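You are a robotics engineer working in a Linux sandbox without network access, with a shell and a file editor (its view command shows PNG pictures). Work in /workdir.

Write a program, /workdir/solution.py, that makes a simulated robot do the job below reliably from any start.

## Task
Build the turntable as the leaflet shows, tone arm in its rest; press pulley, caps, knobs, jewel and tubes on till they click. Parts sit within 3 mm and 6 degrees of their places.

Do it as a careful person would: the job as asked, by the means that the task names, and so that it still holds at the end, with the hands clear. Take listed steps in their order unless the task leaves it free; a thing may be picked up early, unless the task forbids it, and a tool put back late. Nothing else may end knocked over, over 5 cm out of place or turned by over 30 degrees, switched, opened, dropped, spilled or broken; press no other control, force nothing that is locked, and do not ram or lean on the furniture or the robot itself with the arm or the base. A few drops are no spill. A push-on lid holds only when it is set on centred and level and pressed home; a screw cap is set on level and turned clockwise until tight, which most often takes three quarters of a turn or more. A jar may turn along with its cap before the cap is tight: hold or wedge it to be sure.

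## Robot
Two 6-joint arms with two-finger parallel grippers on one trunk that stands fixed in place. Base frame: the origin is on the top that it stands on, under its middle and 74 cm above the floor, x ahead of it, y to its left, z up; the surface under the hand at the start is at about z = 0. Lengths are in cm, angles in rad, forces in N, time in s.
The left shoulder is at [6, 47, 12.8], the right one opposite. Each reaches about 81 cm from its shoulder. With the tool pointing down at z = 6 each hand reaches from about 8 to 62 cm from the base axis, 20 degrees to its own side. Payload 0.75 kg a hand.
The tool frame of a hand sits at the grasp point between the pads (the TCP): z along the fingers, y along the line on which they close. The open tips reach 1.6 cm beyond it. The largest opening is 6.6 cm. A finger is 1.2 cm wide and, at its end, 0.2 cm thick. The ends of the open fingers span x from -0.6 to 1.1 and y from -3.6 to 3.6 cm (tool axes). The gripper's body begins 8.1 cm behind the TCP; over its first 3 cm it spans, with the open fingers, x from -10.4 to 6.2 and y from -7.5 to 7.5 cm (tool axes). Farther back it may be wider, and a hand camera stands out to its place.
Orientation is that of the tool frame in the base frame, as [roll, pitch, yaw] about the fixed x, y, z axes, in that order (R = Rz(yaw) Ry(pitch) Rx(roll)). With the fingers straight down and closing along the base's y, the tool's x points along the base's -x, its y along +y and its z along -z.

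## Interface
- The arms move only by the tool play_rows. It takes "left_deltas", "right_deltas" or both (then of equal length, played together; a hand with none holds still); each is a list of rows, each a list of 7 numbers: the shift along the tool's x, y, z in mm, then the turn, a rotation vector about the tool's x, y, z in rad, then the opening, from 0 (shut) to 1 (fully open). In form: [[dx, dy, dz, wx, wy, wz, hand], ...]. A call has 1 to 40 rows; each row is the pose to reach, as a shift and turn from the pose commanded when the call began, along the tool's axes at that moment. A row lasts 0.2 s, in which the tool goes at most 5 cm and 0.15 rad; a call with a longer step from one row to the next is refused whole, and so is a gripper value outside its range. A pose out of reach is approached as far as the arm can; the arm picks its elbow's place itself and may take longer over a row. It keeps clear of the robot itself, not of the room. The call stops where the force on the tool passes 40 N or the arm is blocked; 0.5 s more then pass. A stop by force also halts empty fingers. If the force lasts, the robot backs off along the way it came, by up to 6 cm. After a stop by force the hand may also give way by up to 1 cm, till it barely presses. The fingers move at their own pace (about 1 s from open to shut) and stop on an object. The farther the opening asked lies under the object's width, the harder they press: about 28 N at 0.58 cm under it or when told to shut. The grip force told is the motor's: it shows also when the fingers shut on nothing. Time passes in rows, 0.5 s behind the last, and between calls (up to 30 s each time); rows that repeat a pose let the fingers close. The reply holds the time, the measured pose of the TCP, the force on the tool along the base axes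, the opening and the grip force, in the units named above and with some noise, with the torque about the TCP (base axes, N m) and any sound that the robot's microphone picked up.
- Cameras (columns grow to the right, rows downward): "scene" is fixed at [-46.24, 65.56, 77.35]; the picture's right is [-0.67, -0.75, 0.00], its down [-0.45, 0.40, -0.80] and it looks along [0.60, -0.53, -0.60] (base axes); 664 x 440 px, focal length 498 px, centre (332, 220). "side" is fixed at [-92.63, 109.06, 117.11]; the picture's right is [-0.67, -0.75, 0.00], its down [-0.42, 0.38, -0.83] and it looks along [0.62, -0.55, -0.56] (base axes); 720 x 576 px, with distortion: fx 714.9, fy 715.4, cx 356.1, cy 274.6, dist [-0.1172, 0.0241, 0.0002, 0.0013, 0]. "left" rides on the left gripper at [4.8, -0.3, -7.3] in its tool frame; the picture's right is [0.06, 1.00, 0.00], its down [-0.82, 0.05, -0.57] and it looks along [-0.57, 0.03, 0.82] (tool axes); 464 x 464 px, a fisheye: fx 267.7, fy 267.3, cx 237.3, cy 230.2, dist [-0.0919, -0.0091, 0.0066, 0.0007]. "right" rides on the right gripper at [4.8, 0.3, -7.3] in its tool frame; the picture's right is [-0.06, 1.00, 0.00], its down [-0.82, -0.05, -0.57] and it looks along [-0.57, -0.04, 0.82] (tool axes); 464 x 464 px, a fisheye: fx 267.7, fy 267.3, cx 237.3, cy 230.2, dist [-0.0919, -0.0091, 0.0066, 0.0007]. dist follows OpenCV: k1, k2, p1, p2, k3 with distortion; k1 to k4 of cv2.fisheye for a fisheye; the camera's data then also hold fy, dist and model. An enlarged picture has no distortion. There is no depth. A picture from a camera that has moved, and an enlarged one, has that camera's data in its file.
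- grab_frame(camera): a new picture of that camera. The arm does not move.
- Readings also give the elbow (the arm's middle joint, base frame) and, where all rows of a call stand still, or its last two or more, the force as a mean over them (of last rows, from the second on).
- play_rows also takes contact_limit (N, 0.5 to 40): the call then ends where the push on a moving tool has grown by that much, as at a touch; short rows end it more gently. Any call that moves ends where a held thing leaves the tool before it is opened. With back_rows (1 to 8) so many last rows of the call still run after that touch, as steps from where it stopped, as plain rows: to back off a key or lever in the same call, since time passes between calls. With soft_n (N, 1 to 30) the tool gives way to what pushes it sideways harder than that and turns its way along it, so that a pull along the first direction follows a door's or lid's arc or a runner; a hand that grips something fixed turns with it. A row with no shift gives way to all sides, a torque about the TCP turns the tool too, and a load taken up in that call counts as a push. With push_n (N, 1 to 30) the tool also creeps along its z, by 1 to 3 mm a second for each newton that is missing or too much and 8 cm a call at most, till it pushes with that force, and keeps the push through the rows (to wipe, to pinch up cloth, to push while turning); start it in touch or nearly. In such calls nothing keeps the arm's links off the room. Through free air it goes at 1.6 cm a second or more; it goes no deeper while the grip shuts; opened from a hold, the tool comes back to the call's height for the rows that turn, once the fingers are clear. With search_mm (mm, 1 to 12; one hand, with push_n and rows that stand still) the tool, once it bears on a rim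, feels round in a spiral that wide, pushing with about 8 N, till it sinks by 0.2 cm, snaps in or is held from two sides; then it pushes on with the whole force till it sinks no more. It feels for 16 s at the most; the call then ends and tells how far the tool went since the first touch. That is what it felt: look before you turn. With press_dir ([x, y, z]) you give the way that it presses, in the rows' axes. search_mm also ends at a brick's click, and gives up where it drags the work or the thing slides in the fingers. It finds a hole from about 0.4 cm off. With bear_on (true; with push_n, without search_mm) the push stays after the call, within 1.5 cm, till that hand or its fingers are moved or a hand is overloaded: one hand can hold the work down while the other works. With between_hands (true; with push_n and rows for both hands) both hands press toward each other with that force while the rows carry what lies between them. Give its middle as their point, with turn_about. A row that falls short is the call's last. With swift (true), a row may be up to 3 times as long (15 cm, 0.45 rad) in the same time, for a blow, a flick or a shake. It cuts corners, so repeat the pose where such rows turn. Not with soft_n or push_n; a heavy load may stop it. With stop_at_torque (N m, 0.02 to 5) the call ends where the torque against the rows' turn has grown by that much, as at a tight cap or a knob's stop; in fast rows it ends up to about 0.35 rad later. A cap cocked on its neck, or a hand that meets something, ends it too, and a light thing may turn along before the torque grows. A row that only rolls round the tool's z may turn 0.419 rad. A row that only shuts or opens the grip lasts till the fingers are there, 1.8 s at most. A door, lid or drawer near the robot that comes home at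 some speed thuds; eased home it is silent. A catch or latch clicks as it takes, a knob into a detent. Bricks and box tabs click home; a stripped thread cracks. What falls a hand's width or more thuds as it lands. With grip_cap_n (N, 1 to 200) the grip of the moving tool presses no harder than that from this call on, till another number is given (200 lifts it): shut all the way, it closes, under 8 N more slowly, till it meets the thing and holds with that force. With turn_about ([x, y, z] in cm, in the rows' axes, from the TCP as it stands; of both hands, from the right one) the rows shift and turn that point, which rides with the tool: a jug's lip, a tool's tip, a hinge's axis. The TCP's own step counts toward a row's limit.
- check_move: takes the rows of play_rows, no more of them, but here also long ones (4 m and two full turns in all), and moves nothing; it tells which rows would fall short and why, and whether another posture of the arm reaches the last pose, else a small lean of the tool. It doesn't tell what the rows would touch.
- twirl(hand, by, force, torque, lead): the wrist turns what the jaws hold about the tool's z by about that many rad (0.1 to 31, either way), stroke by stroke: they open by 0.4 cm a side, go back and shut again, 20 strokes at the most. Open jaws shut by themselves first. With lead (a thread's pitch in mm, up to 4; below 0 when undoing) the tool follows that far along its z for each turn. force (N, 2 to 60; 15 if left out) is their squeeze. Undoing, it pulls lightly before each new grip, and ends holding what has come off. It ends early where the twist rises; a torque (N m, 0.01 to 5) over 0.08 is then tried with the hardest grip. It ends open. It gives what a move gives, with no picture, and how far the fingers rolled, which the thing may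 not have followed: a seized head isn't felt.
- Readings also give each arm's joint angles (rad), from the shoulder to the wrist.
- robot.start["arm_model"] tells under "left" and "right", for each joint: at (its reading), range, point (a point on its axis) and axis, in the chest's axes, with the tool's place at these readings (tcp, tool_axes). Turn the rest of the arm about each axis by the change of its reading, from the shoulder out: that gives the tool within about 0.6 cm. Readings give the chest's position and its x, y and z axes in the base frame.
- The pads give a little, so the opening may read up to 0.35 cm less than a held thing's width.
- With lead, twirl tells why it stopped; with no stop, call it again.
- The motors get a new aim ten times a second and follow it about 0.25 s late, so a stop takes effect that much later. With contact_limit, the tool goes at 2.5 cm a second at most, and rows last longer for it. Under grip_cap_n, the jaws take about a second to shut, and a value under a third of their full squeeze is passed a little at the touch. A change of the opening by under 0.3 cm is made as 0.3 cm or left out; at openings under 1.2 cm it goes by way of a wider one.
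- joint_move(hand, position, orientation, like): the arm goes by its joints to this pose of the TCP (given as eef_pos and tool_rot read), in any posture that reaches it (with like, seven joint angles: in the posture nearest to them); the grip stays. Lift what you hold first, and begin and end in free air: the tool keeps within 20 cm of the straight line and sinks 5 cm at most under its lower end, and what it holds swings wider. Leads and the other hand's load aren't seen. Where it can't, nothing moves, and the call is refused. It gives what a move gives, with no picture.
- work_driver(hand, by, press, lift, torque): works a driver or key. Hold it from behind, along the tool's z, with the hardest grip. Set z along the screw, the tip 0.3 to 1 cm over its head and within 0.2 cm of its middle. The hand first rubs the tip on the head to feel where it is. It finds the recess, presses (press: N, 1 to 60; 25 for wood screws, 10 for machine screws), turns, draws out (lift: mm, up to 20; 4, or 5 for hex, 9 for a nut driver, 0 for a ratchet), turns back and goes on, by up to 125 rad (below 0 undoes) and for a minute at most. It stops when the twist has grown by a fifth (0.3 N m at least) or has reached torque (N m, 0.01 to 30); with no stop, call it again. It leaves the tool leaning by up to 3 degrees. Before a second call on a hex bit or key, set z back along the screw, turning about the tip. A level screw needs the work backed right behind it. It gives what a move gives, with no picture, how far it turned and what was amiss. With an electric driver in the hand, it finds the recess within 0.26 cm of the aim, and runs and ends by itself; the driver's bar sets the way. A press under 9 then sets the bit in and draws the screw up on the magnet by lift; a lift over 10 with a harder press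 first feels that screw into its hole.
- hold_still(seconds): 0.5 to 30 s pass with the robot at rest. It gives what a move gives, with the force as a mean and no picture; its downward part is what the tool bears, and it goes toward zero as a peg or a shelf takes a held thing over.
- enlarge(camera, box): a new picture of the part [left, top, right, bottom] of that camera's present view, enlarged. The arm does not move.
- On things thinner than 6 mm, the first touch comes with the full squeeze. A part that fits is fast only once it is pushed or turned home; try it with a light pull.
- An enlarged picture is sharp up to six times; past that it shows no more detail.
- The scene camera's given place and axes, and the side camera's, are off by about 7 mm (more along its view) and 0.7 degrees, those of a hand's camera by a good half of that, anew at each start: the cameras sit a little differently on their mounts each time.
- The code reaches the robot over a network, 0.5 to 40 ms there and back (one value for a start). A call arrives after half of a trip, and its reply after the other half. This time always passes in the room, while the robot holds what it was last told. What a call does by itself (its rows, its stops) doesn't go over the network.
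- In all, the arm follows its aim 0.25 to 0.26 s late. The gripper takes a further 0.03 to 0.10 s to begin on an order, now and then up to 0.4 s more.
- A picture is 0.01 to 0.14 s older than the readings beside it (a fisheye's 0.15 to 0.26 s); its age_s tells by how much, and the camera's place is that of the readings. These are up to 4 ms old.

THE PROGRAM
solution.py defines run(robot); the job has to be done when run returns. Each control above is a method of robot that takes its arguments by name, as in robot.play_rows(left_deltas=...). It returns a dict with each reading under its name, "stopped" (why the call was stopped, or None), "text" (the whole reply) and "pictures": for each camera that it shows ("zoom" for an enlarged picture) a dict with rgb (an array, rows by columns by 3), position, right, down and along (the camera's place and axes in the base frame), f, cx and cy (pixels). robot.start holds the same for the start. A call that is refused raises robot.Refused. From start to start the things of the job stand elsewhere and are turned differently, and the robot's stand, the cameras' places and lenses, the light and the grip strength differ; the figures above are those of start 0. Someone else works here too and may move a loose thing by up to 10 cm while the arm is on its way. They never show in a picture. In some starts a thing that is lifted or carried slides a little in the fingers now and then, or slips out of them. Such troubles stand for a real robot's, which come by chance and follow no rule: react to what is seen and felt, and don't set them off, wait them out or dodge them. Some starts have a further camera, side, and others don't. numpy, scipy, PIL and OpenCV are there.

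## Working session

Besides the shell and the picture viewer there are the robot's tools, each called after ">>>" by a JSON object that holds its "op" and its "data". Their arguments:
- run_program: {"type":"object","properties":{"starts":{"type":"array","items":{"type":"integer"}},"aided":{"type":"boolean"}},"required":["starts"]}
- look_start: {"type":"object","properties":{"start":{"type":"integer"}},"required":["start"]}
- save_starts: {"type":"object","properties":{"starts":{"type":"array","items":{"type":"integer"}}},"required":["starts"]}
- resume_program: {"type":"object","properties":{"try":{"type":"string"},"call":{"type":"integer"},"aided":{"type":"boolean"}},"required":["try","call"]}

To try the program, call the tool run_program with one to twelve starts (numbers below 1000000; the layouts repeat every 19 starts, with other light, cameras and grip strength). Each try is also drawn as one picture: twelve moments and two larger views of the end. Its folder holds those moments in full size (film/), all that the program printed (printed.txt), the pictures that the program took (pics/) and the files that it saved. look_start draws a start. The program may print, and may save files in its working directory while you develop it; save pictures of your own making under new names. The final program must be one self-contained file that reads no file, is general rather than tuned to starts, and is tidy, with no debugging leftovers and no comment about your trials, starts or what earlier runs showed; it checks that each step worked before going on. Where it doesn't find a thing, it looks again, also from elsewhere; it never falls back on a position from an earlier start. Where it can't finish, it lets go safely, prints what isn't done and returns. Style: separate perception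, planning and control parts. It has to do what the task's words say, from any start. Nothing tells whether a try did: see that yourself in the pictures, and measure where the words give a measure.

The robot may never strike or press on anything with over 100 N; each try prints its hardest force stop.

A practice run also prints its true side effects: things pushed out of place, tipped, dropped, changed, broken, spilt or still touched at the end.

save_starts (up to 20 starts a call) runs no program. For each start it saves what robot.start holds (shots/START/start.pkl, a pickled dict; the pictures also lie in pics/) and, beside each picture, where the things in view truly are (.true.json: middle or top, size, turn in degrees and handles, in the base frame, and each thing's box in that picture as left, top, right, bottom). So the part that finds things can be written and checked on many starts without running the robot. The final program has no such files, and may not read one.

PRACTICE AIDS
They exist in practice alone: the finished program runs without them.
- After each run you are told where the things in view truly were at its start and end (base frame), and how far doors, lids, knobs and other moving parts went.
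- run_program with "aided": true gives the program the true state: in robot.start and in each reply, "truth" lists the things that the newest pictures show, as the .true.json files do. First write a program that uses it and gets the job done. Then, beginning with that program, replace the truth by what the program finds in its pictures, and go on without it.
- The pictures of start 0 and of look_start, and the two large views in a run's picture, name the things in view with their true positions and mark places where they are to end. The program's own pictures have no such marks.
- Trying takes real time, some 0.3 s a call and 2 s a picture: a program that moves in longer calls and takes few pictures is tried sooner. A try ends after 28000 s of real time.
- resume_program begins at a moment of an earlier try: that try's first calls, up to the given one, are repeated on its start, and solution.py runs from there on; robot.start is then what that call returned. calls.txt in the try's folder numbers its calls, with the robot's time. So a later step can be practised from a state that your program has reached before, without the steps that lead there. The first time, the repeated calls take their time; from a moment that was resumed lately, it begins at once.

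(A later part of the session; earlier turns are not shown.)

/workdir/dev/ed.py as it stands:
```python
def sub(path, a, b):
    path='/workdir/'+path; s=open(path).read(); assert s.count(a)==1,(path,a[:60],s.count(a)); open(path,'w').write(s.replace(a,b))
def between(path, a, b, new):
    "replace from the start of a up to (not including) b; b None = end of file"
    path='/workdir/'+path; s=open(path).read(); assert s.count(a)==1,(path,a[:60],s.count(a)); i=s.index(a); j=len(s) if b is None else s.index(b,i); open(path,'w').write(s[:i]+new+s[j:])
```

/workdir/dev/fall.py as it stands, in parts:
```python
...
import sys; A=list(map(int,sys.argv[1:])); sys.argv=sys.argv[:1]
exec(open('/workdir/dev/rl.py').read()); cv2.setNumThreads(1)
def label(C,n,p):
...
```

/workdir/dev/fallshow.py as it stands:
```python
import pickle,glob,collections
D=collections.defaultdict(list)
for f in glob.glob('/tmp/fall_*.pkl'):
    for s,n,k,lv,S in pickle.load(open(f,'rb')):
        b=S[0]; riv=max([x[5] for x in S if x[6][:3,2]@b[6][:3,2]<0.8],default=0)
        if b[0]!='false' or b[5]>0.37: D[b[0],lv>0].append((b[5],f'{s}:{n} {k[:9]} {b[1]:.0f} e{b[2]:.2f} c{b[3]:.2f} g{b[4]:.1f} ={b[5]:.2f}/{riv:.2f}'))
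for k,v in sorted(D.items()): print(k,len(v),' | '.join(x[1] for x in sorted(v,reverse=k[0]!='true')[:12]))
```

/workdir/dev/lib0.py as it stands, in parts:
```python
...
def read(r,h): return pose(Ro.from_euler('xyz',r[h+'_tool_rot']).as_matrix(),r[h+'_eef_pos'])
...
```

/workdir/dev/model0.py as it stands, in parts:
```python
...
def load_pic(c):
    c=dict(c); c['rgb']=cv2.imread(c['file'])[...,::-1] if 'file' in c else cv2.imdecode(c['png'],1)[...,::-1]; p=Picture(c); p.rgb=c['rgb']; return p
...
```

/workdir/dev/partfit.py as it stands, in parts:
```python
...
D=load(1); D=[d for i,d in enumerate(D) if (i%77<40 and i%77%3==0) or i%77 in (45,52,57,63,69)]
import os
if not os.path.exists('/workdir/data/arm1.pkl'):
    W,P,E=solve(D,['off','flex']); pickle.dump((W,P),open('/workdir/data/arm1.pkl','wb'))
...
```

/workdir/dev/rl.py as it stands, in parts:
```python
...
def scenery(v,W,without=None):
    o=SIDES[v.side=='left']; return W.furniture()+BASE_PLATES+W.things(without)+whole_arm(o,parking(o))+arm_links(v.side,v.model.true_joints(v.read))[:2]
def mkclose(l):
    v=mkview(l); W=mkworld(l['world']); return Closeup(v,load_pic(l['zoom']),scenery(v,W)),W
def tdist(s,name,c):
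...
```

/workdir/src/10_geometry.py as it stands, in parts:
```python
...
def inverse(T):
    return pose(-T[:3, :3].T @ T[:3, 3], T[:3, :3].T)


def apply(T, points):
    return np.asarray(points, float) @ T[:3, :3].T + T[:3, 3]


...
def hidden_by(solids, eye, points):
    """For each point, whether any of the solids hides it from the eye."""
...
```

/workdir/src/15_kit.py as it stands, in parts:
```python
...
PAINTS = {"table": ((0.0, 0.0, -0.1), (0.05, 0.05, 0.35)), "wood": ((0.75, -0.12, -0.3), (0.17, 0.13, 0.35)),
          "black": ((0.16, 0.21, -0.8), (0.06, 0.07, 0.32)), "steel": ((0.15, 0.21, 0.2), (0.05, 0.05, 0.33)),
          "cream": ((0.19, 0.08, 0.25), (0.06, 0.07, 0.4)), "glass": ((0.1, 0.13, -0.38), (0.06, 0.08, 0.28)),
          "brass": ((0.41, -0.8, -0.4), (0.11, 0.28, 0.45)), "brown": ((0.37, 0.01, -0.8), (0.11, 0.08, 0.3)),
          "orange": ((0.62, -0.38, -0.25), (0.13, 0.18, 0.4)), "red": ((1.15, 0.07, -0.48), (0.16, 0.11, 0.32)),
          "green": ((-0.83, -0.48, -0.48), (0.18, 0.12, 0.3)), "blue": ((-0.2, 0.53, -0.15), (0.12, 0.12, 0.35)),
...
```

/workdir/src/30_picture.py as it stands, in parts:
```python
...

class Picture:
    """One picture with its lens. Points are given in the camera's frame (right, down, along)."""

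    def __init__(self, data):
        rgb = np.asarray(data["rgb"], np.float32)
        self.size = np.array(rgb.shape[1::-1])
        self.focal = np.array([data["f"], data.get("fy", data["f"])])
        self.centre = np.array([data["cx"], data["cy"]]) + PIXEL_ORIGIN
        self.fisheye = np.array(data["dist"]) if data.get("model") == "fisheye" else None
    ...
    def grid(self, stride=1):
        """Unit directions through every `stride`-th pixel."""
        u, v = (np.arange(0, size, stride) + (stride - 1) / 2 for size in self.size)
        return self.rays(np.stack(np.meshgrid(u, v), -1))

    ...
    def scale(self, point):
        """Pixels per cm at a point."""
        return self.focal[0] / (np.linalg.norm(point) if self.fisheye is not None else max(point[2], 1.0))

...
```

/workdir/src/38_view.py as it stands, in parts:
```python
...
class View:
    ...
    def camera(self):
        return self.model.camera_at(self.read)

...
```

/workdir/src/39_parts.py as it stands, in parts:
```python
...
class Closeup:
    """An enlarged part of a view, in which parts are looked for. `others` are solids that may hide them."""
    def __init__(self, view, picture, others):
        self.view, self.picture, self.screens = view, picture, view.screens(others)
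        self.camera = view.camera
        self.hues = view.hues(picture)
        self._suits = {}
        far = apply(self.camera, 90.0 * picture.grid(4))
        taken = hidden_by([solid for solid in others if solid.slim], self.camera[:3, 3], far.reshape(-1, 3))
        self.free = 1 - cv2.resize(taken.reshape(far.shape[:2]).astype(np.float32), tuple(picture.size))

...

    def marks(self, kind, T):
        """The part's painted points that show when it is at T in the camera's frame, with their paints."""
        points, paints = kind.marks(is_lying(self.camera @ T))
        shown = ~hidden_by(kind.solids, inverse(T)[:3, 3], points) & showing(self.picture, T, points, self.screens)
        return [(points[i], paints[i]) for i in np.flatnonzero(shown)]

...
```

View /tmp/a.png

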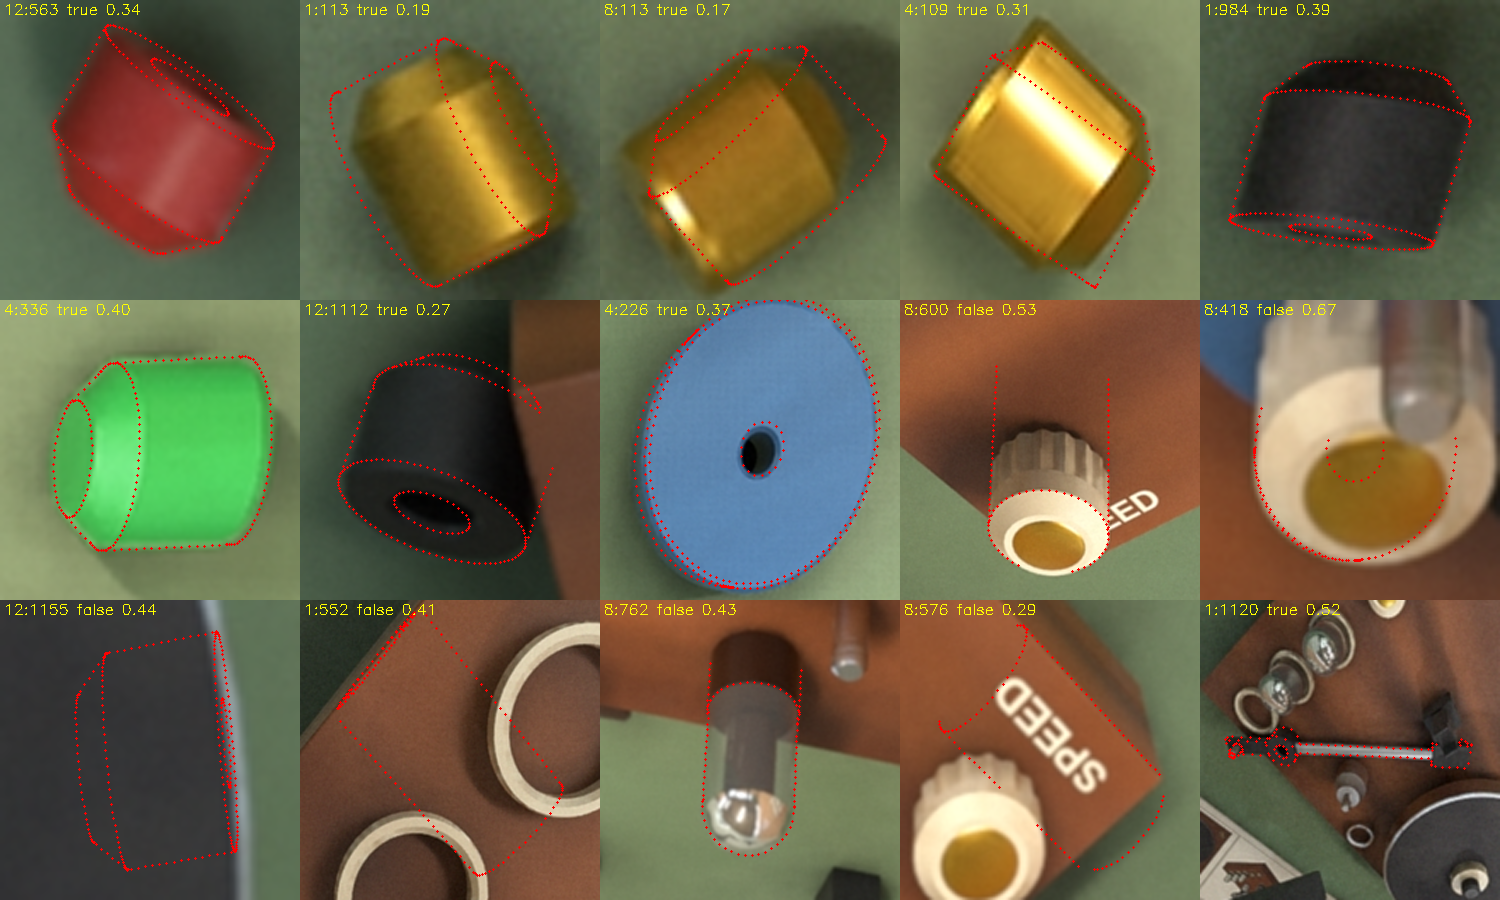

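```bash
cd /workdir && python3 - <<'EOF'
exec(open('dev/ed.py').read())
Q='src/30_picture.py'; P='src/39_parts.py'
sub(Q,'''class Picture:''','''def shrunk(data, factor):
    """The data of a square picture with fewer pixels."""
    size = round(len(data["rgb"]) * factor)
    factor = size / len(data["rgb"])
    lens = {key: data[key] * factor for key in ("f", "fy", "cx", "cy") if key in data}
    return {**data, **lens, "rgb": cv2.resize(np.asarray(data["rgb"]), (size, size), interpolation=cv2.INTER_AREA)}


class Picture:''')
between(P,'        far = apply(self.camera','    def marks(','''        self.free = 1 - self.covered([solid for solid in others if solid.slim])
        self.over_deck = self.covered([solid for solid in others if not solid.slim])

    def covered(self, solids):
        """How far each pixel shows any of the solids, 0 to 1."""
        far = apply(self.camera, 90.0 * self.picture.grid(4))
        taken = hidden_by(solids, self.camera[:3, 3], far.reshape(-1, 3)).reshape(far.shape[:2])
        return cv2.resize(taken.astype(np.float32), tuple(self.picture.size))

    def unlike(self, paint):
        middle, spread = PAINTS[paint]
        return (((self.hues - np.float32(middle)) / np.float32(spread)) ** 2).sum(2)

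    def suits(self, paint):
        """How well each pixel that shows no other part suits a paint, 0 to 1. The deck must not pass for orange."""
        if paint not in self._suits:
            self._suits[paint] = self.free / (1 + (self.unlike(paint) / 6) ** 2)
            if paint == "orange":
                self._suits[paint] *= 1 - self.over_deck * np.clip((self.unlike(paint) - self.unlike("wood") + 3) / 3, 0, 1)
        return self._suits[paint]

''')
sub('dev/rl.py',"return Closeup(v,load_pic(l['zoom']),scenery(v,W)),W","""p=load_pic(l['zoom']); f=float(os.environ.get('FINE',36))/p.scale(apply(inverse(v.camera),l['point']))
    if f<1: d=shrunk(dict(l['zoom'],rgb=p.rgb),f); p=Picture(d); p.rgb=d['rgb']
    return Closeup(v,p,scenery(v,W)),W""")
sub('dev/rl.py','KN={','import os\nKN={')
sub('dev/fallshow.py',"if b[0]!='false' or b[5]>0.37:","if b[0]!='false' or (b[5]>0.37 and (lv or k not in('knob','tube'))):")
EOF
export OMP_NUM_THREADS=1; for f in 36 24; do export FINE=$f; (python3 dev/fall.py 35 1 4 & python3 dev/fall.py 35 8 12; wait); python3 dev/fallshow.py | cut -c1-520; done
```

```text
('false', True) 28 4:368 knob 1 e0.64 c0.88 g0.9 =0.75/0.61 | 8:418 knob -1 e0.67 c0.34 g0.8 =0.57/0.50 | 8:417 knob -1 e0.61 c0.36 g0.8 =0.55/0.47 | 12:1155 spindle c -1 e0.44 c0.67 g0.7 =0.54/0.41 | 8:762 tube 1 e0.43 c0.49 g0.9 =0.52/0.38 | 12:1156 spindle c -1 e0.41 c0.58 g0.6 =0.50/0.37 | 8:410 knob -1 e0.43 c0.41 g0.9 =0.49/0.21 | 12:728 idler cap -1 e0.36 c0.53 g0.7 =0.46/0.26 | 8:701 tube 1 e0.52 c0.29 g0.6 =0.45/0.36 | 8:699 tube 1 e0.53 c0.26 g0.6 =0.45/0.37 | 12:1119 spindle c -1 e0.30 c0.77 g0.5 =0.44/0
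('posture', False) 5 12:563 idler cap 1 e0.33 c0.70 g0.9 =0.51/0.50 | 12:553 idler cap 1 e0.33 c0.70 g0.9 =0.51/0.51 | 12:596 idler cap 1 e0.31 c0.71 g0.9 =0.49/0.46 | 1:113 motor pul 1 e0.23 c0.79 g0.9 =0.43/0.42 | 8:113 motor pul 1 e0.20 c0.86 g0.9 =0.42/0.40
('posture', True) 2 8:318 lamp jewe -0 e0.12 c0.48 g0.4 =0.23/0.07 | 1:1122 tone arm 0 e0.18 c0.01 g0.4 =0.10/0.00
('true', False) 43 12:1115 spindle c -1 e0.18 c0.64 g0.5 =0.32/0.27 | 12:1112 spindle c -1 e0.27 c0.44 g0.7 =0.38/0.36 | 12:1167 spindle c -1 e0.27 c0.61 g0.7 =0.42/0.38 | 4:109 motor pul 0 e0.31 c0.74 g0.9 =0.50/0.48 | 1:116 motor pul 0 e0.37 c0.56 g0.9 =0.50/0.46 | 12:575 idler cap 0 e0.35 c0.65 g0.8 =0.50/0.48 | 1:984 spindle c 0 e0.39 c0.63 g0.9 =0.54/0.43 | 12:1467 arm pilla 0 e0.35 c0.84 g0.9 =0.55/0.34 | 4:226 drive dru 1 e0.37 c0.93 g0.9 =0.58/0.27 | 4:336 lamp jewe 0 e0.40 c0.87 g0.9 =0.59/0.44 | 12:274 dr
('true', True) 9 1:1049 arm rest -0 e0.32 c0.58 g0.7 =0.44/0.35 | 1:1123 tone arm 1 e0.36 c0.88 g0.4 =0.48/0.41 | 1:1119 tone arm 1 e0.41 c0.91 g0.4 =0.53/0.40 | 1:1046 arm rest -0 e0.38 c0.80 g0.8 =0.54/0.31 | 1:1120 tone arm 1 e0.52 c0.92 g0.4 =0.59/0.40 | 8:317 lamp jewe 1 e0.59 c0.62 g0.6 =0.61/0.41 | 1:353 lamp jewe 1 e0.67 c0.51 g0.6 =0.61/0.38 | 1:354 lamp jewe 1 e0.70 c0.55 g0.6 =0.64/0.53 | 1:338 lamp jewe 1 e0.64 c0.67 g0.6 =0.64/0.47
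('false', True) 28 4:368 knob 1 e0.63 c0.88 g0.9 =0.75/0.60 | 8:418 knob -1 e0.67 c0.34 g0.8 =0.57/0.50 | 8:417 knob -1 e0.61 c0.38 g0.8 =0.56/0.48 | 12:1155 spindle c -1 e0.44 c0.67 g0.7 =0.54/0.41 | 8:762 tube 1 e0.43 c0.49 g0.9 =0.52/0.38 | 12:1156 spindle c -1 e0.43 c0.60 g0.6 =0.51/0.49 | 8:410 knob -1 e0.43 c0.41 g0.9 =0.50/0.19 | 12:1124 spindle c -1 e0.34 c0.77 g0.5 =0.47/0.46 | 12:728 idler cap -1 e0.35 c0.53 g0.7 =0.46/0.25 | 8:701 tube 1 e0.52 c0.29 g0.6 =0.45/0.36 | 12:1119 spindle c -1 e0.31 c0.78 g0.5
('posture', False) 7 12:553 idler cap 1 e0.38 c0.70 g0.9 =0.54/0.50 | 12:596 idler cap 1 e0.38 c0.71 g0.9 =0.54/0.48 | 12:563 idler cap 1 e0.37 c0.69 g0.9 =0.53/0.50 | 12:575 idler cap 1 e0.37 c0.69 g0.9 =0.53/0.51 | 8:113 motor pul 1 e0.24 c0.82 g0.9 =0.46/0.44 | 1:113 motor pul 1 e0.23 c0.79 g0.8 =0.44/0.37 | 12:1167 spindle c -1 e0.25 c0.63 g0.7 =0.41/0.40
('posture', True) 2 8:318 lamp jewe -0 e0.12 c0.48 g0.4 =0.23/0.07 | 1:1122 tone arm 0 e0.18 c0.01 g0.4 =0.10/0.00
('true', False) 41 12:1115 spindle c -1 e0.15 c0.68 g0.5 =0.31/0.29 | 12:1112 spindle c -1 e0.31 c0.46 g0.7 =0.41/0.37 | 4:109 motor pul -0 e0.32 c0.70 g0.9 =0.50/0.49 | 1:116 motor pul 0 e0.37 c0.61 g0.9 =0.51/0.49 | 1:984 spindle c 0 e0.37 c0.63 g0.9 =0.52/0.43 | 12:1467 arm pilla 0 e0.35 c0.84 g0.9 =0.55/0.34 | 8:71 motor 1 e0.36 c0.95 g0.8 =0.57/0.36 | 4:336 lamp jewe 0 e0.39 c0.85 g0.9 =0.58/0.47 | 4:226 drive dru 1 e0.37 c0.93 g0.9 =0.58/0.27 | 12:274 drive dru 1 e0.39 c0.91 g0.9 =0.59/0.27 | 4:68 motor 1 e0.
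('true', True) 9 1:1049 arm rest -0 e0.32 c0.58 g0.7 =0.44/0.35 | 1:1123 tone arm 1 e0.36 c0.88 g0.4 =0.48/0.41 | 1:1119 tone arm 1 e0.41 c0.91 g0.4 =0.53/0.40 | 1:1046 arm rest -0 e0.38 c0.80 g0.8 =0.54/0.31 | 8:317 lamp jewe 1 e0.57 c0.57 g0.7 =0.59/0.44 | 1:1120 tone arm 1 e0.52 c0.92 g0.4 =0.59/0.40 | 1:353 lamp jewe 1 e0.67 c0.51 g0.6 =0.61/0.38 | 1:354 lamp jewe 1 e0.70 c0.55 g0.6 =0.64/0.53 | 1:338 lamp jewe 1 e0.64 c0.67 g0.6 =0.64/0.47
```

```bash
cd /workdir && ls -la src dev && wc -l src/* && ls runs | tail -20 && df -h . | tail -1
```

```text
dev:
total 152
drwxr-xr-x  2 agent agent 4096 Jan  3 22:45 .
drwxr-xr-x 10 agent agent 4096 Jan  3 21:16 ..
-rw-r--r--  1 agent agent 1407 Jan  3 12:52 aim.py
-rw-r--r--  1 agent agent 3093 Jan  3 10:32 armfit.py
-rw-r--r--  1 agent agent 3389 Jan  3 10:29 ba.py
-rwxr-xr-x  1 agent agent  197 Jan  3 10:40 build.sh
-rw-r--r--  1 agent agent  731 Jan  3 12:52 calls.py
-rw-r--r--  1 agent agent 1325 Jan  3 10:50 caltest.py
-rw-r--r--  1 agent agent  510 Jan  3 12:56 cm.py
-rw-r--r--  1 agent agent 1311 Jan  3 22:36 dr.py
-rw-r--r--  1 agent agent  305 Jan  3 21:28 drop2.sh
-rw-r--r--  1 agent agent 1359 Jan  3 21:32 drops.py
-rw-r--r--  1 agent agent 2130 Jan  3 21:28 droptest.py
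-rw-r--r--  1 agent agent  451 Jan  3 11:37 ed.py
-rw-r--r--  1 agent agent 1528 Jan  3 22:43 fall.py
-rw-r--r--  1 agent agent  560 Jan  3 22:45 fallpic.py
-rw-r--r--  1 agent agent  534 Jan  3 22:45 fallshow.py
-rw-r--r--  1 agent agent  148 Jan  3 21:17 fh.py
-rw-r--r--  1 agent agent 8369 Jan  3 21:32 hooks.py
-rw-r--r--  1 agent agent  788 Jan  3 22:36 hov.py
-rw-r--r--  1 agent agent 4391 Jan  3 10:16 lib0.py
-rw-r--r--  1 agent agent 2244 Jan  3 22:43 model0.py
-rw-r--r--  1 agent agent  915 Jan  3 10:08 mont.py
-rw-r--r--  1 agent agent  850 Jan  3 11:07 paints.py
-rw-r--r--  1 agent agent 1414 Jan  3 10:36 partfit.py
-rw-r--r--  1 agent agent 1167 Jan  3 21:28 planall.py
-rw-r--r--  1 agent agent 1523 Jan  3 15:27 plantest.py
-rw-r--r--  1 agent agent 1954 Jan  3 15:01 recdata.py
-rw-r--r--  1 agent agent 1043 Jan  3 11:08 rectest.py
-rw-r--r--  1 agent agent 1105 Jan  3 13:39 res.py
-rw-r--r--  1 agent agent 2560 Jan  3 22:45 rl.py
-rw-r--r--  1 agent agent 1461 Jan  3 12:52 st.py
-rw-r--r--  1 agent agent  601 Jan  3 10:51 sv.py
-rw-r--r--  1 agent agent  521 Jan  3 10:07 truths.py
-rw-r--r--  1 agent agent  322 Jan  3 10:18 viz.py

src:
total 172
drwxr-xr-x  2 agent agent  4096 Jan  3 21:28 .
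drwxr-xr-x 10 agent agent  4096 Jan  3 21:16 ..
-rw-r--r--  1 agent agent   310 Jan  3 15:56 00_head.py
-rw-r--r--  1 agent agent 11106 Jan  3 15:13 10_geometry.py
-rw-r--r--  1 agent agent 13439 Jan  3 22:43 15_kit.py
-rw-r--r--  1 agent agent  3487 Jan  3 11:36 18_arm.py
-rw-r--r--  1 agent agent  1415 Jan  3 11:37 20_hand.py
-rw-r--r--  1 agent agent  6074 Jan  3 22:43 22_room.py
-rw-r--r--  1 agent agent 10513 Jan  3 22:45 30_picture.py
-rw-r--r--  1 agent agent  3850 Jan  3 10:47 35_calibration.py
-rw-r--r--  1 agent agent  9571 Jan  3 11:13 38_view.py
-rw-r--r--  1 agent agent 12178 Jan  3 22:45 39_parts.py
-rw-r--r--  1 agent agent 11817 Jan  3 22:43 50_routes.py
-rw-r--r--  1 agent agent 14759 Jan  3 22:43 55_moves.py
-rw-r--r--  1 agent agent  7583 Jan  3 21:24 60_control.py
-rw-r--r--  1 agent agent  4319 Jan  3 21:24 65_rig.py
-rw-r--r--  1 agent agent 10442 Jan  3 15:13 70_scout.py
-rw-r--r--  1 agent agent 13313 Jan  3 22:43 80_fitter.py
-rw-r--r--  1 agent agent   563 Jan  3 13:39 90_run.py
    14 src/00_head.py
   274 src/10_geometry.py
   239 src/15_kit.py
    75 src/18_arm.py
    28 src/20_hand.py
   139 src/22_room.py
   200 src/30_picture.py
    90 src/35_calibration.py
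   197 src/38_view.py
   224 src/39_parts.py
   225 src/50_routes.py
   303 src/55_moves.py
   164 src/60_control.py
    93 src/65_rig.py
   195 src/70_scout.py
   260 src/80_fitter.py
    16 src/90_run.py
  2736 total
030_start15
031_start5
032_start10
033_start21
033_start22
033_start24
033_start26
033_start28
033_start29
033_start30
033_start31
033_start32
033_start33
033_start34
033_start35
034_start21
035_start1
035_start12
035_start4
035_start8
/dev/vda        252G  3.7G   78G   5% /
```

```bash
cd /workdir && cat src/15_kit.py
```

```text
# =============================================================================
# The kit: shapes of the plinth and the parts (cm), and the leaflet's steps
# =============================================================================

DECK_HEIGHT = 4.6     # the plinth's frame lies in the middle of its deck
DECK_CORNER = np.array([17.0, 11.0])


def pin(x, y, radius, foot, top):
    tip = max(radius - 0.12, radius * 2 / 3)
    return post(x, y, [(radius, foot), (radius, top - 0.22), (tip, top)], [(radius, foot), (tip, top)])


def socket(x, y, outer, inner, height):
    return post(x, y, [(outer, 0.0), (outer, height - 0.13)], [(outer, 0.0), (outer, height), (inner, height - 0.12)])


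def knob_shaft(x, y):
    corners = [(x + 0.605 * math.sin(k * math.pi / 3), y + 0.605 * math.cos(k * math.pi / 3), z)
               for k in range(6) for z in (0.0, 0.21)]
    return [Block(corners), pin(x, y, 0.3, 0.21, 1.2)]


WELL, IDLER_PIN, SPINDLE = (-12.82, 0.5), (-11.14, 2.45), (-7.0, 0.5)
LAMP, CAPACITOR_RING, PILLAR_PIN, REST_PEG = (1.8, -9.0), (1.2, 8.8), (6.2, 5.5), (6.2, -3.5)
KNOB_SHAFTS = [(-14.9, -8.3), (13.8, -3.8), (13.8, -8.2)]
TUBE_SOCKETS = [(13.8, 8.5), (13.8, 4.6), (13.8, 0.7)]

PLINTH = [box((-17.0, 17.0), (-11.0, 11.0), (-3.72, 0.0)),
          post(*WELL, [(1.97, -0.1), (1.97, 0.02)], [(1.97, 0.025)]),
          post(*IDLER_PIN, [(0.5, 0.0), (0.5, 1.4)]), pin(*IDLER_PIN, 0.3, 1.4, 3.0),
          pin(*SPINDLE, 0.36, 0.0, 6.32),
          post(*LAMP, [(0.9, 0.0), (0.9, 0.23)], [(0.9, 0.23)]), pin(*LAMP, 0.4, 0.23, 1.03),
          socket(*CAPACITOR_RING, 1.325, 1.037, 1.0), pin(*PILLAR_PIN, 0.4, 0.0, 2.2),
          Block([(REST_PEG[0] + i * x, REST_PEG[1] + j * y, z) for i in (-1, 1) for j in (-1, 1)
                 for x, y, z in ((0.3, 0.6, 0.0), (0.3, 0.6, 1.41), (0.176, 0.475, 1.62))]),
          *[solid for shaft in KNOB_SHAFTS for solid in knob_shaft(*shaft)],
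          *[socket(*place, 1.428, 1.14, 0.7) for place in TUBE_SOCKETS]]


def wheel(radius, height, bore, *marks, chamfer=0.06):
    side = [(radius, chamfer), (radius, height - chamfer), (radius - chamfer, height)]
    return [Lathe([(radius - chamfer, 0.0), *side], side + [(r, z) for r in (bore, *marks) for z in (0.0, height)])]


def cap(radius, shoulder, crown, height, bore, *marks):
    profile = [(radius, 0.0), (radius, shoulder), (crown, height)]
    return [Lathe(profile, profile + [(bore, 0.0)] + [(r, height) for r in marks])]


# Hues against that of the green table (see `hue`): the usual one, and its spread.
PAINTS = {"table": ((0.0, 0.0, -0.1), (0.05, 0.05, 0.35)), "wood": ((0.75, -0.12, -0.3), (0.17, 0.13, 0.35)),
          "black": ((0.16, 0.21, -0.8), (0.06, 0.07, 0.32)), "steel": ((0.15, 0.21, 0.2), (0.05, 0.05, 0.33)),
          "cream": ((0.19, 0.08, 0.25), (0.06, 0.07, 0.4)), "glass": ((0.1, 0.13, -0.38), (0.06, 0.08, 0.28)),
          "brass": ((0.41, -0.8, -0.4), (0.11, 0.28, 0.45)), "brown": ((0.37, 0.01, -0.8), (0.11, 0.08, 0.3)),
          "orange": ((0.62, -0.38, -0.25), (0.13, 0.18, 0.4)), "red": ((1.15, 0.07, -0.48), (0.16, 0.11, 0.32)),
          "green": ((-0.83, -0.48, -0.48), (0.18, 0.12, 0.3)), "blue": ((-0.2, 0.53, -0.15), (0.12, 0.12, 0.35)),
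          "hole": ((0.2, 0.0, -1.3), (0.8, 0.6, 0.3))}


def band(colour, radius, height):
    """A circle of points where a part has this colour."""
    return colour, sample_circle(radius + 0.005, height + 0.005, 0.35)[0]


def stripe(colour, start, end):
    return colour, sample_line(np.array(start), np.array(end), 0.25)[0]


def faces(colour, radius, height):
    """Such circles on the top and on the underside."""
    return [band(colour, radius, height), band(colour, radius, -0.01)]


def underside(colour, radius):
    """Such a circle on a cap's underside, and its dark bore."""
    return [band(colour, radius, -0.01), band("hole", 0.12, -0.01)]


UPRIGHT, LYING, UPSIDE_DOWN = np.eye(3), rot_y(math.pi / 2), rot_y(math.pi)
CAP_RESTS = (UPRIGHT, LYING, rot_y(0.75 * math.pi), UPSIDE_DOWN)


@dataclass(frozen=True, eq=False)
class Hold:
    """A place where the fingers can take a part."""
    width: float            # between the fingers
    height: float           # of the fingertips' ends above the part's foot
    spin: int = 0           # the way round the part (degrees)
    frame: np.ndarray = None      # that stands in for the part's own, if the hold is good for carrying only
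    risk: float = 0.0       # what it costs to plan with this hold
    endwise: bool = False
    slope: float = 0.28     # the most that the line between the fingers may rise along its length


def by_its_ends(length, radius, skews=(0,)):
    """The holds on the two ends of a round part that lies. Those askew are set off towards its top, which is round."""
    lying = pose((0.0, radius, length / 2), turn_between([0.0, 1.0, 0.0], UP))
    return [Hold(length, max(radius - 0.5, 0.25), flip + skew, lying @ pose((skew / 75, 0.0, 0.0)), 2.3 if skew else 1.5, True)
            for flip in (0, 180) for skew in skews]


def by_its_rod(roll, depth, slope):
    """The holds on the tone arm's rod, rolled about it by so many degrees, with the tips so far past its axis."""
    frame = pose((0.0, -4.5, 1.3), rot_y(math.radians(roll))) @ pose(-1.3 * UP)
    return [Hold(0.66, 1.3 - depth, spin, frame, 0.6, slope=slope) for spin in (90, -90)]


@dataclass(eq=False)
class Kind:
    """A kind of part. Its frame lies at its foot, z up along the axis by which it is fitted."""
    name: str
    solids: list
    paint: list
    holds: list
    turns: int = 0      # 0 if it is round, else how many ways round look the same
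    rests: tuple = (UPRIGHT, LYING)     # the ways up in which it can rest, but for those that look the same
    polished: bool = False      # its side mirrors the table, and looks like steel only where it faces up

    def __post_init__(self):
        self.points = np.concatenate([solid.surface(0.3) for solid in self.solids])
        self.centre = (self.points.min(0) + self.points.max(0)) / 2
        self.extent = np.linalg.norm(self.points - self.centre, axis=1).max()
        self.height = self.points[:, 2].max()
        if not self.turns and self.extent < 5.0:
            self.holds = self.holds + by_its_ends(self.height, self.points[:, 0].max())

    @functools.cache
    def marks(self, lying):
        """Points of known colour, and their colours. A round part lies with its x axis down."""
        paint = list(self.paint)
        if lying and self.polished:
            paint += [stripe("steel", *[rot_z(turn) @ [-r - 0.005, 0.0, z] for r, z in cone])
                      for solid in self.solids for cone in solid.cones if cone[1][1] > cone[0][1] + 0.3
                      for turn in (-0.5, 0.0, 0.5)]
        return np.concatenate([points for _, points in paint]), [colour for colour, points in paint for _ in points]


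MOTOR = Kind("motor",
             [Lathe([(1.5, 0.0), (1.6, 0.1), (1.6, 3.3), (1.5, 3.4)], [(1.6, 0.1), (1.6, 3.3), (1.5, 3.4), (0.42, 3.42)]),
              pin(0, 0, 0.2, 3.4, 4.6)],
             [band("steel", 1.2, 3.4), band("steel", 0.7, 3.4), band("brass", 0.3, 3.42)], [Hold(3.2, 2.65)],
             polished=True)
PULLEY = Kind("motor pulley", cap(0.75, 1.0, 0.45, 1.3, 0.22),
              [band("brass", 0.25, 1.3), band("brass", 0.6, 1.15), band("brass", 0.75, 0.5), *underside("brass", 0.55)],
              [Hold(1.5, 0.35)], rests=CAP_RESTS)
IDLER = Kind("idler wheel", wheel(1.74, 0.9, 0.435, 1.2),
             faces("steel", 0.8, 0.9) + faces("black", 1.46, 0.9) + [band("black", 1.74, 0.45)], [Hold(3.48, 0.25)])
BEARING = Kind("thrust bearing", wheel(1.1, 1.2, 0.495),
               faces("steel", 0.77, 1.2), [Hold(2.2, 0.35)], polished=True)
DRUM = Kind("drive drum", wheel(2.7, 2.5, 0.495, chamfer=0.1),
            faces("blue", 1.0, 2.5) + faces("blue", 2.2, 2.5) + [band("blue", 2.7, 1.2)], [Hold(5.4, 1.4)])
IDLER_CAP = Kind("idler cap", cap(0.7, 0.75, 0.4, 1.05, 0.32),
                 [band("red", 0.2, 1.05), band("red", 0.55, 0.9), band("red", 0.7, 0.4), *underside("red", 0.55)],
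                 [Hold(1.4, 0.22)], rests=CAP_RESTS)
JEWEL = Kind("lamp jewel", cap(0.8, 1.1, 0.5, 1.4, 0.42),
             [band("green", 0.25, 1.4), band("green", 0.65, 1.25), band("green", 0.8, 0.5), *underside("green", 0.65)],
             [Hold(1.6, 0.35)], rests=CAP_RESTS)
KNOB = Kind("knob", cap(1.16, 1.42, 0.86, 1.72, 0.33, 0.7),
            [band("brass", 0.4, 1.75), band("cream", 1.0, 1.58), band("cream", 1.16, 0.9), *underside("cream", 0.8)],
            [Hold(2.3, 0.5)], rests=CAP_RESTS)
CAPACITOR = Kind("capacitor",
                 [Lathe([(0.9, 0.0), (1.0, 0.1), (1.0, 3.7), (0.9, 3.8)], [(1.0, 0.1), (0.9, 3.8), (0.7, 3.8)])],
                 [band("steel", 0.4, 3.8), band("orange", 0.82, 3.8), band("orange", 1.0, 3.0), band("orange", 1.0, 2.0),
                  band("orange", 0.7, -0.01)],
                 [Hold(2.0, 2.0)], rests=(UPRIGHT, LYING, UPSIDE_DOWN))
TUBE = Kind("tube",
            [Lathe([(1.0, 0.0), (1.1, 0.15), (1.1, 1.6), (1.06, 1.6), (1.06, 4.26)], [(1.0, 0.0), (1.1, 1.6)]),
             Ball((0.0, 0.0, 4.26), 1.06)],
            [band("brown", 1.1, 0.5), band("brown", 1.1, 1.15), band("glass", 1.06, 2.4), band("glass", 1.06, 3.4)],
            [Hold(2.12, 2.3), *by_its_ends(5.32, 1.06, (22, -22))])
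PLATTER = Kind("platter",
               [Lathe([(9.0, 0.0), (9.0, 2.4), (8.9, 2.5), (1.9, 2.5), (1.9, 3.72), (1.82, 3.8)],
                      [(9.0, 2.4), (8.73, 2.5), (1.9, 2.51), (1.9, 3.72), (0.495, 3.8)])],
               [band("cream", 1.2, 3.8), band("black", 3.5, 2.5), band("black", 8.0, 2.5)],
               [Hold(3.8, 2.8)], rests=(UPRIGHT,))
SPINDLE_CAP = Kind("spindle cap", cap(0.96, 1.05, 0.66, 1.35, 0.39),
                   [band("black", 0.35, 1.35), band("black", 0.8, 1.2), band("black", 0.96, 0.5), *underside("black", 0.7)],
                   [Hold(1.92, 0.35)], rests=CAP_RESTS)
REST = Kind("arm rest",
            [box((-0.94, 0.94), (-1.2, 1.2), (0.0, 2.05)), box((-0.8, 0.8), (-0.56, 0.56), (2.05, 4.8)),
             *[Block([(side * x, y, z) for y in (-0.56, 0.56)
                      for x, z in ((0.5, 4.8), (0.8, 4.8), (0.8, 5.82), (0.5, 5.5))]) for side in (1, -1)]],
            [stripe("black", (x, y, 2.1), (x, y, 4.7)) for x, y in ((0.81, 0), (-0.81, 0), (0, 0.57), (0, -0.57))]
            + [stripe("black", (-0.6, y, z), (0.6, y, z)) for y, z in ((0.9, 2.06), (-0.9, 2.06), (0.0, 4.81))],
            [Hold(1.12, 3.0), Hold(1.6, 3.0, 90)], turns=2, rests=(UPRIGHT, LYING, LYING @ rot_z(math.pi / 2)))
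PILLAR = Kind("arm pillar",
              [Lathe([(1.3, 0.0), (1.3, 2.4), (0.9, 3.0), (0.9, 3.98)], [(0.45, 0.0), (1.3, 0.05), (1.3, 2.4), (0.9, 3.98)]),
               pin(0, 0, 0.35, 3.98, 5.78)],
              [band("steel", 0.63, 3.98), band("steel", 0.08, 5.78)], [Hold(2.6, 1.3)], polished=True)
TONE_ARM = Kind("tone arm",
                [Lathe([(1.07, 0.0), (1.07, 2.0)], [(1.07, 0.02), (1.07, 2.0), (0.48, 2.0)]),
                 box((-0.5, 0.5), (0.85, 4.3), (0.9, 1.6)), pin(0, 3.45, 0.3, 1.6, 3.05),
                 rod((0, -1.0, 1.3), (0, -12.1, 1.3), 0.33), box((-0.86, 0.86), (-15.25, -12.1), (1.0, 1.6)),
                 box((-0.72, 0.72), (-14.95, -12.8), (0.0, 1.0))],
                [band("black", 0.78, 2.0), stripe("black", (0, 1.3, 1.61), (0, 2.8, 1.61)),
                 stripe("steel", (0, -2.0, 1.64), (0, -11.0, 1.64)), stripe("black", (0, -12.5, 1.61), (0, -15.0, 1.61)),
                 *[stripe("red", (x, -13.1, z), (x, -14.6, z)) for x, z in ((0.73, 0.45), (-0.73, 0.45), (0.0, -0.01))]],
                [Hold(2.14, 0.6, 90), Hold(2.14, 0.6, -90), *by_its_rod(0, 0.55, 0.28),
                 *[hold for roll in (45, -45, 135, -135) for hold in by_its_rod(roll, 0.38, 0.75)]],
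                turns=1, rests=(*[rot_y(math.radians(roll)) for roll in (0, 90, -90, 133, -133)], rot([0.077, 0, 0]) @ UPSIDE_DOWN))
COUNTERWEIGHT = Kind("counterweight", wheel(1.25, 1.3, 0.435),
                     faces("steel", 0.8, 1.3), [Hold(2.5, 0.4)], polished=True)


@dataclass(eq=False)
class Seat:
    """Where a part belongs, in the plinth's frame."""
    kind: Kind
    place: tuple
    height: float       # of the part's foot once it is home
    mouth: float        # of the part's foot when it first meets its pin or socket
    clicks: bool = False

    @property
    def pose(self):
        return pose((*self.place, self.height))

    @property
    def solids(self):
        return moved(self.kind.solids, self.pose)


STEPS = [Seat(MOTOR, WELL, -2.4, 0.0),
         Seat(PULLEY, WELL, 1.3, 2.2, clicks=True),
         Seat(IDLER, IDLER_PIN, 1.4, 3.0), Seat(BEARING, SPINDLE, 0.0, 6.32),
         Seat(DRUM, SPINDLE, 1.2, 6.32), Seat(IDLER_CAP, IDLER_PIN, 2.35, 3.0, clicks=True),
         Seat(JEWEL, LAMP, 0.25, 1.03, clicks=True),
         *[Seat(KNOB, shaft, 0.25, 1.2, clicks=True) for shaft in KNOB_SHAFTS],
         Seat(CAPACITOR, CAPACITOR_RING, 0.0, 1.0),
         *[Seat(TUBE, place, 0.0, 0.7, clicks=True) for place in TUBE_SOCKETS],
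         Seat(PLATTER, SPINDLE, 1.7, 4.3),
         Seat(SPINDLE_CAP, SPINDLE, 5.5, 6.32, clicks=True),
         Seat(REST, REST_PEG, 0.0, 1.62), Seat(PILLAR, PILLAR_PIN, 0.0, 2.2),
         Seat(TONE_ARM, PILLAR_PIN, 3.98, 5.78),
         Seat(COUNTERWEIGHT, (PILLAR_PIN[0], PILLAR_PIN[1] + 3.45), 5.45, 7.03)]
KINDS = list(dict.fromkeys(seat.kind for seat in STEPS))
```

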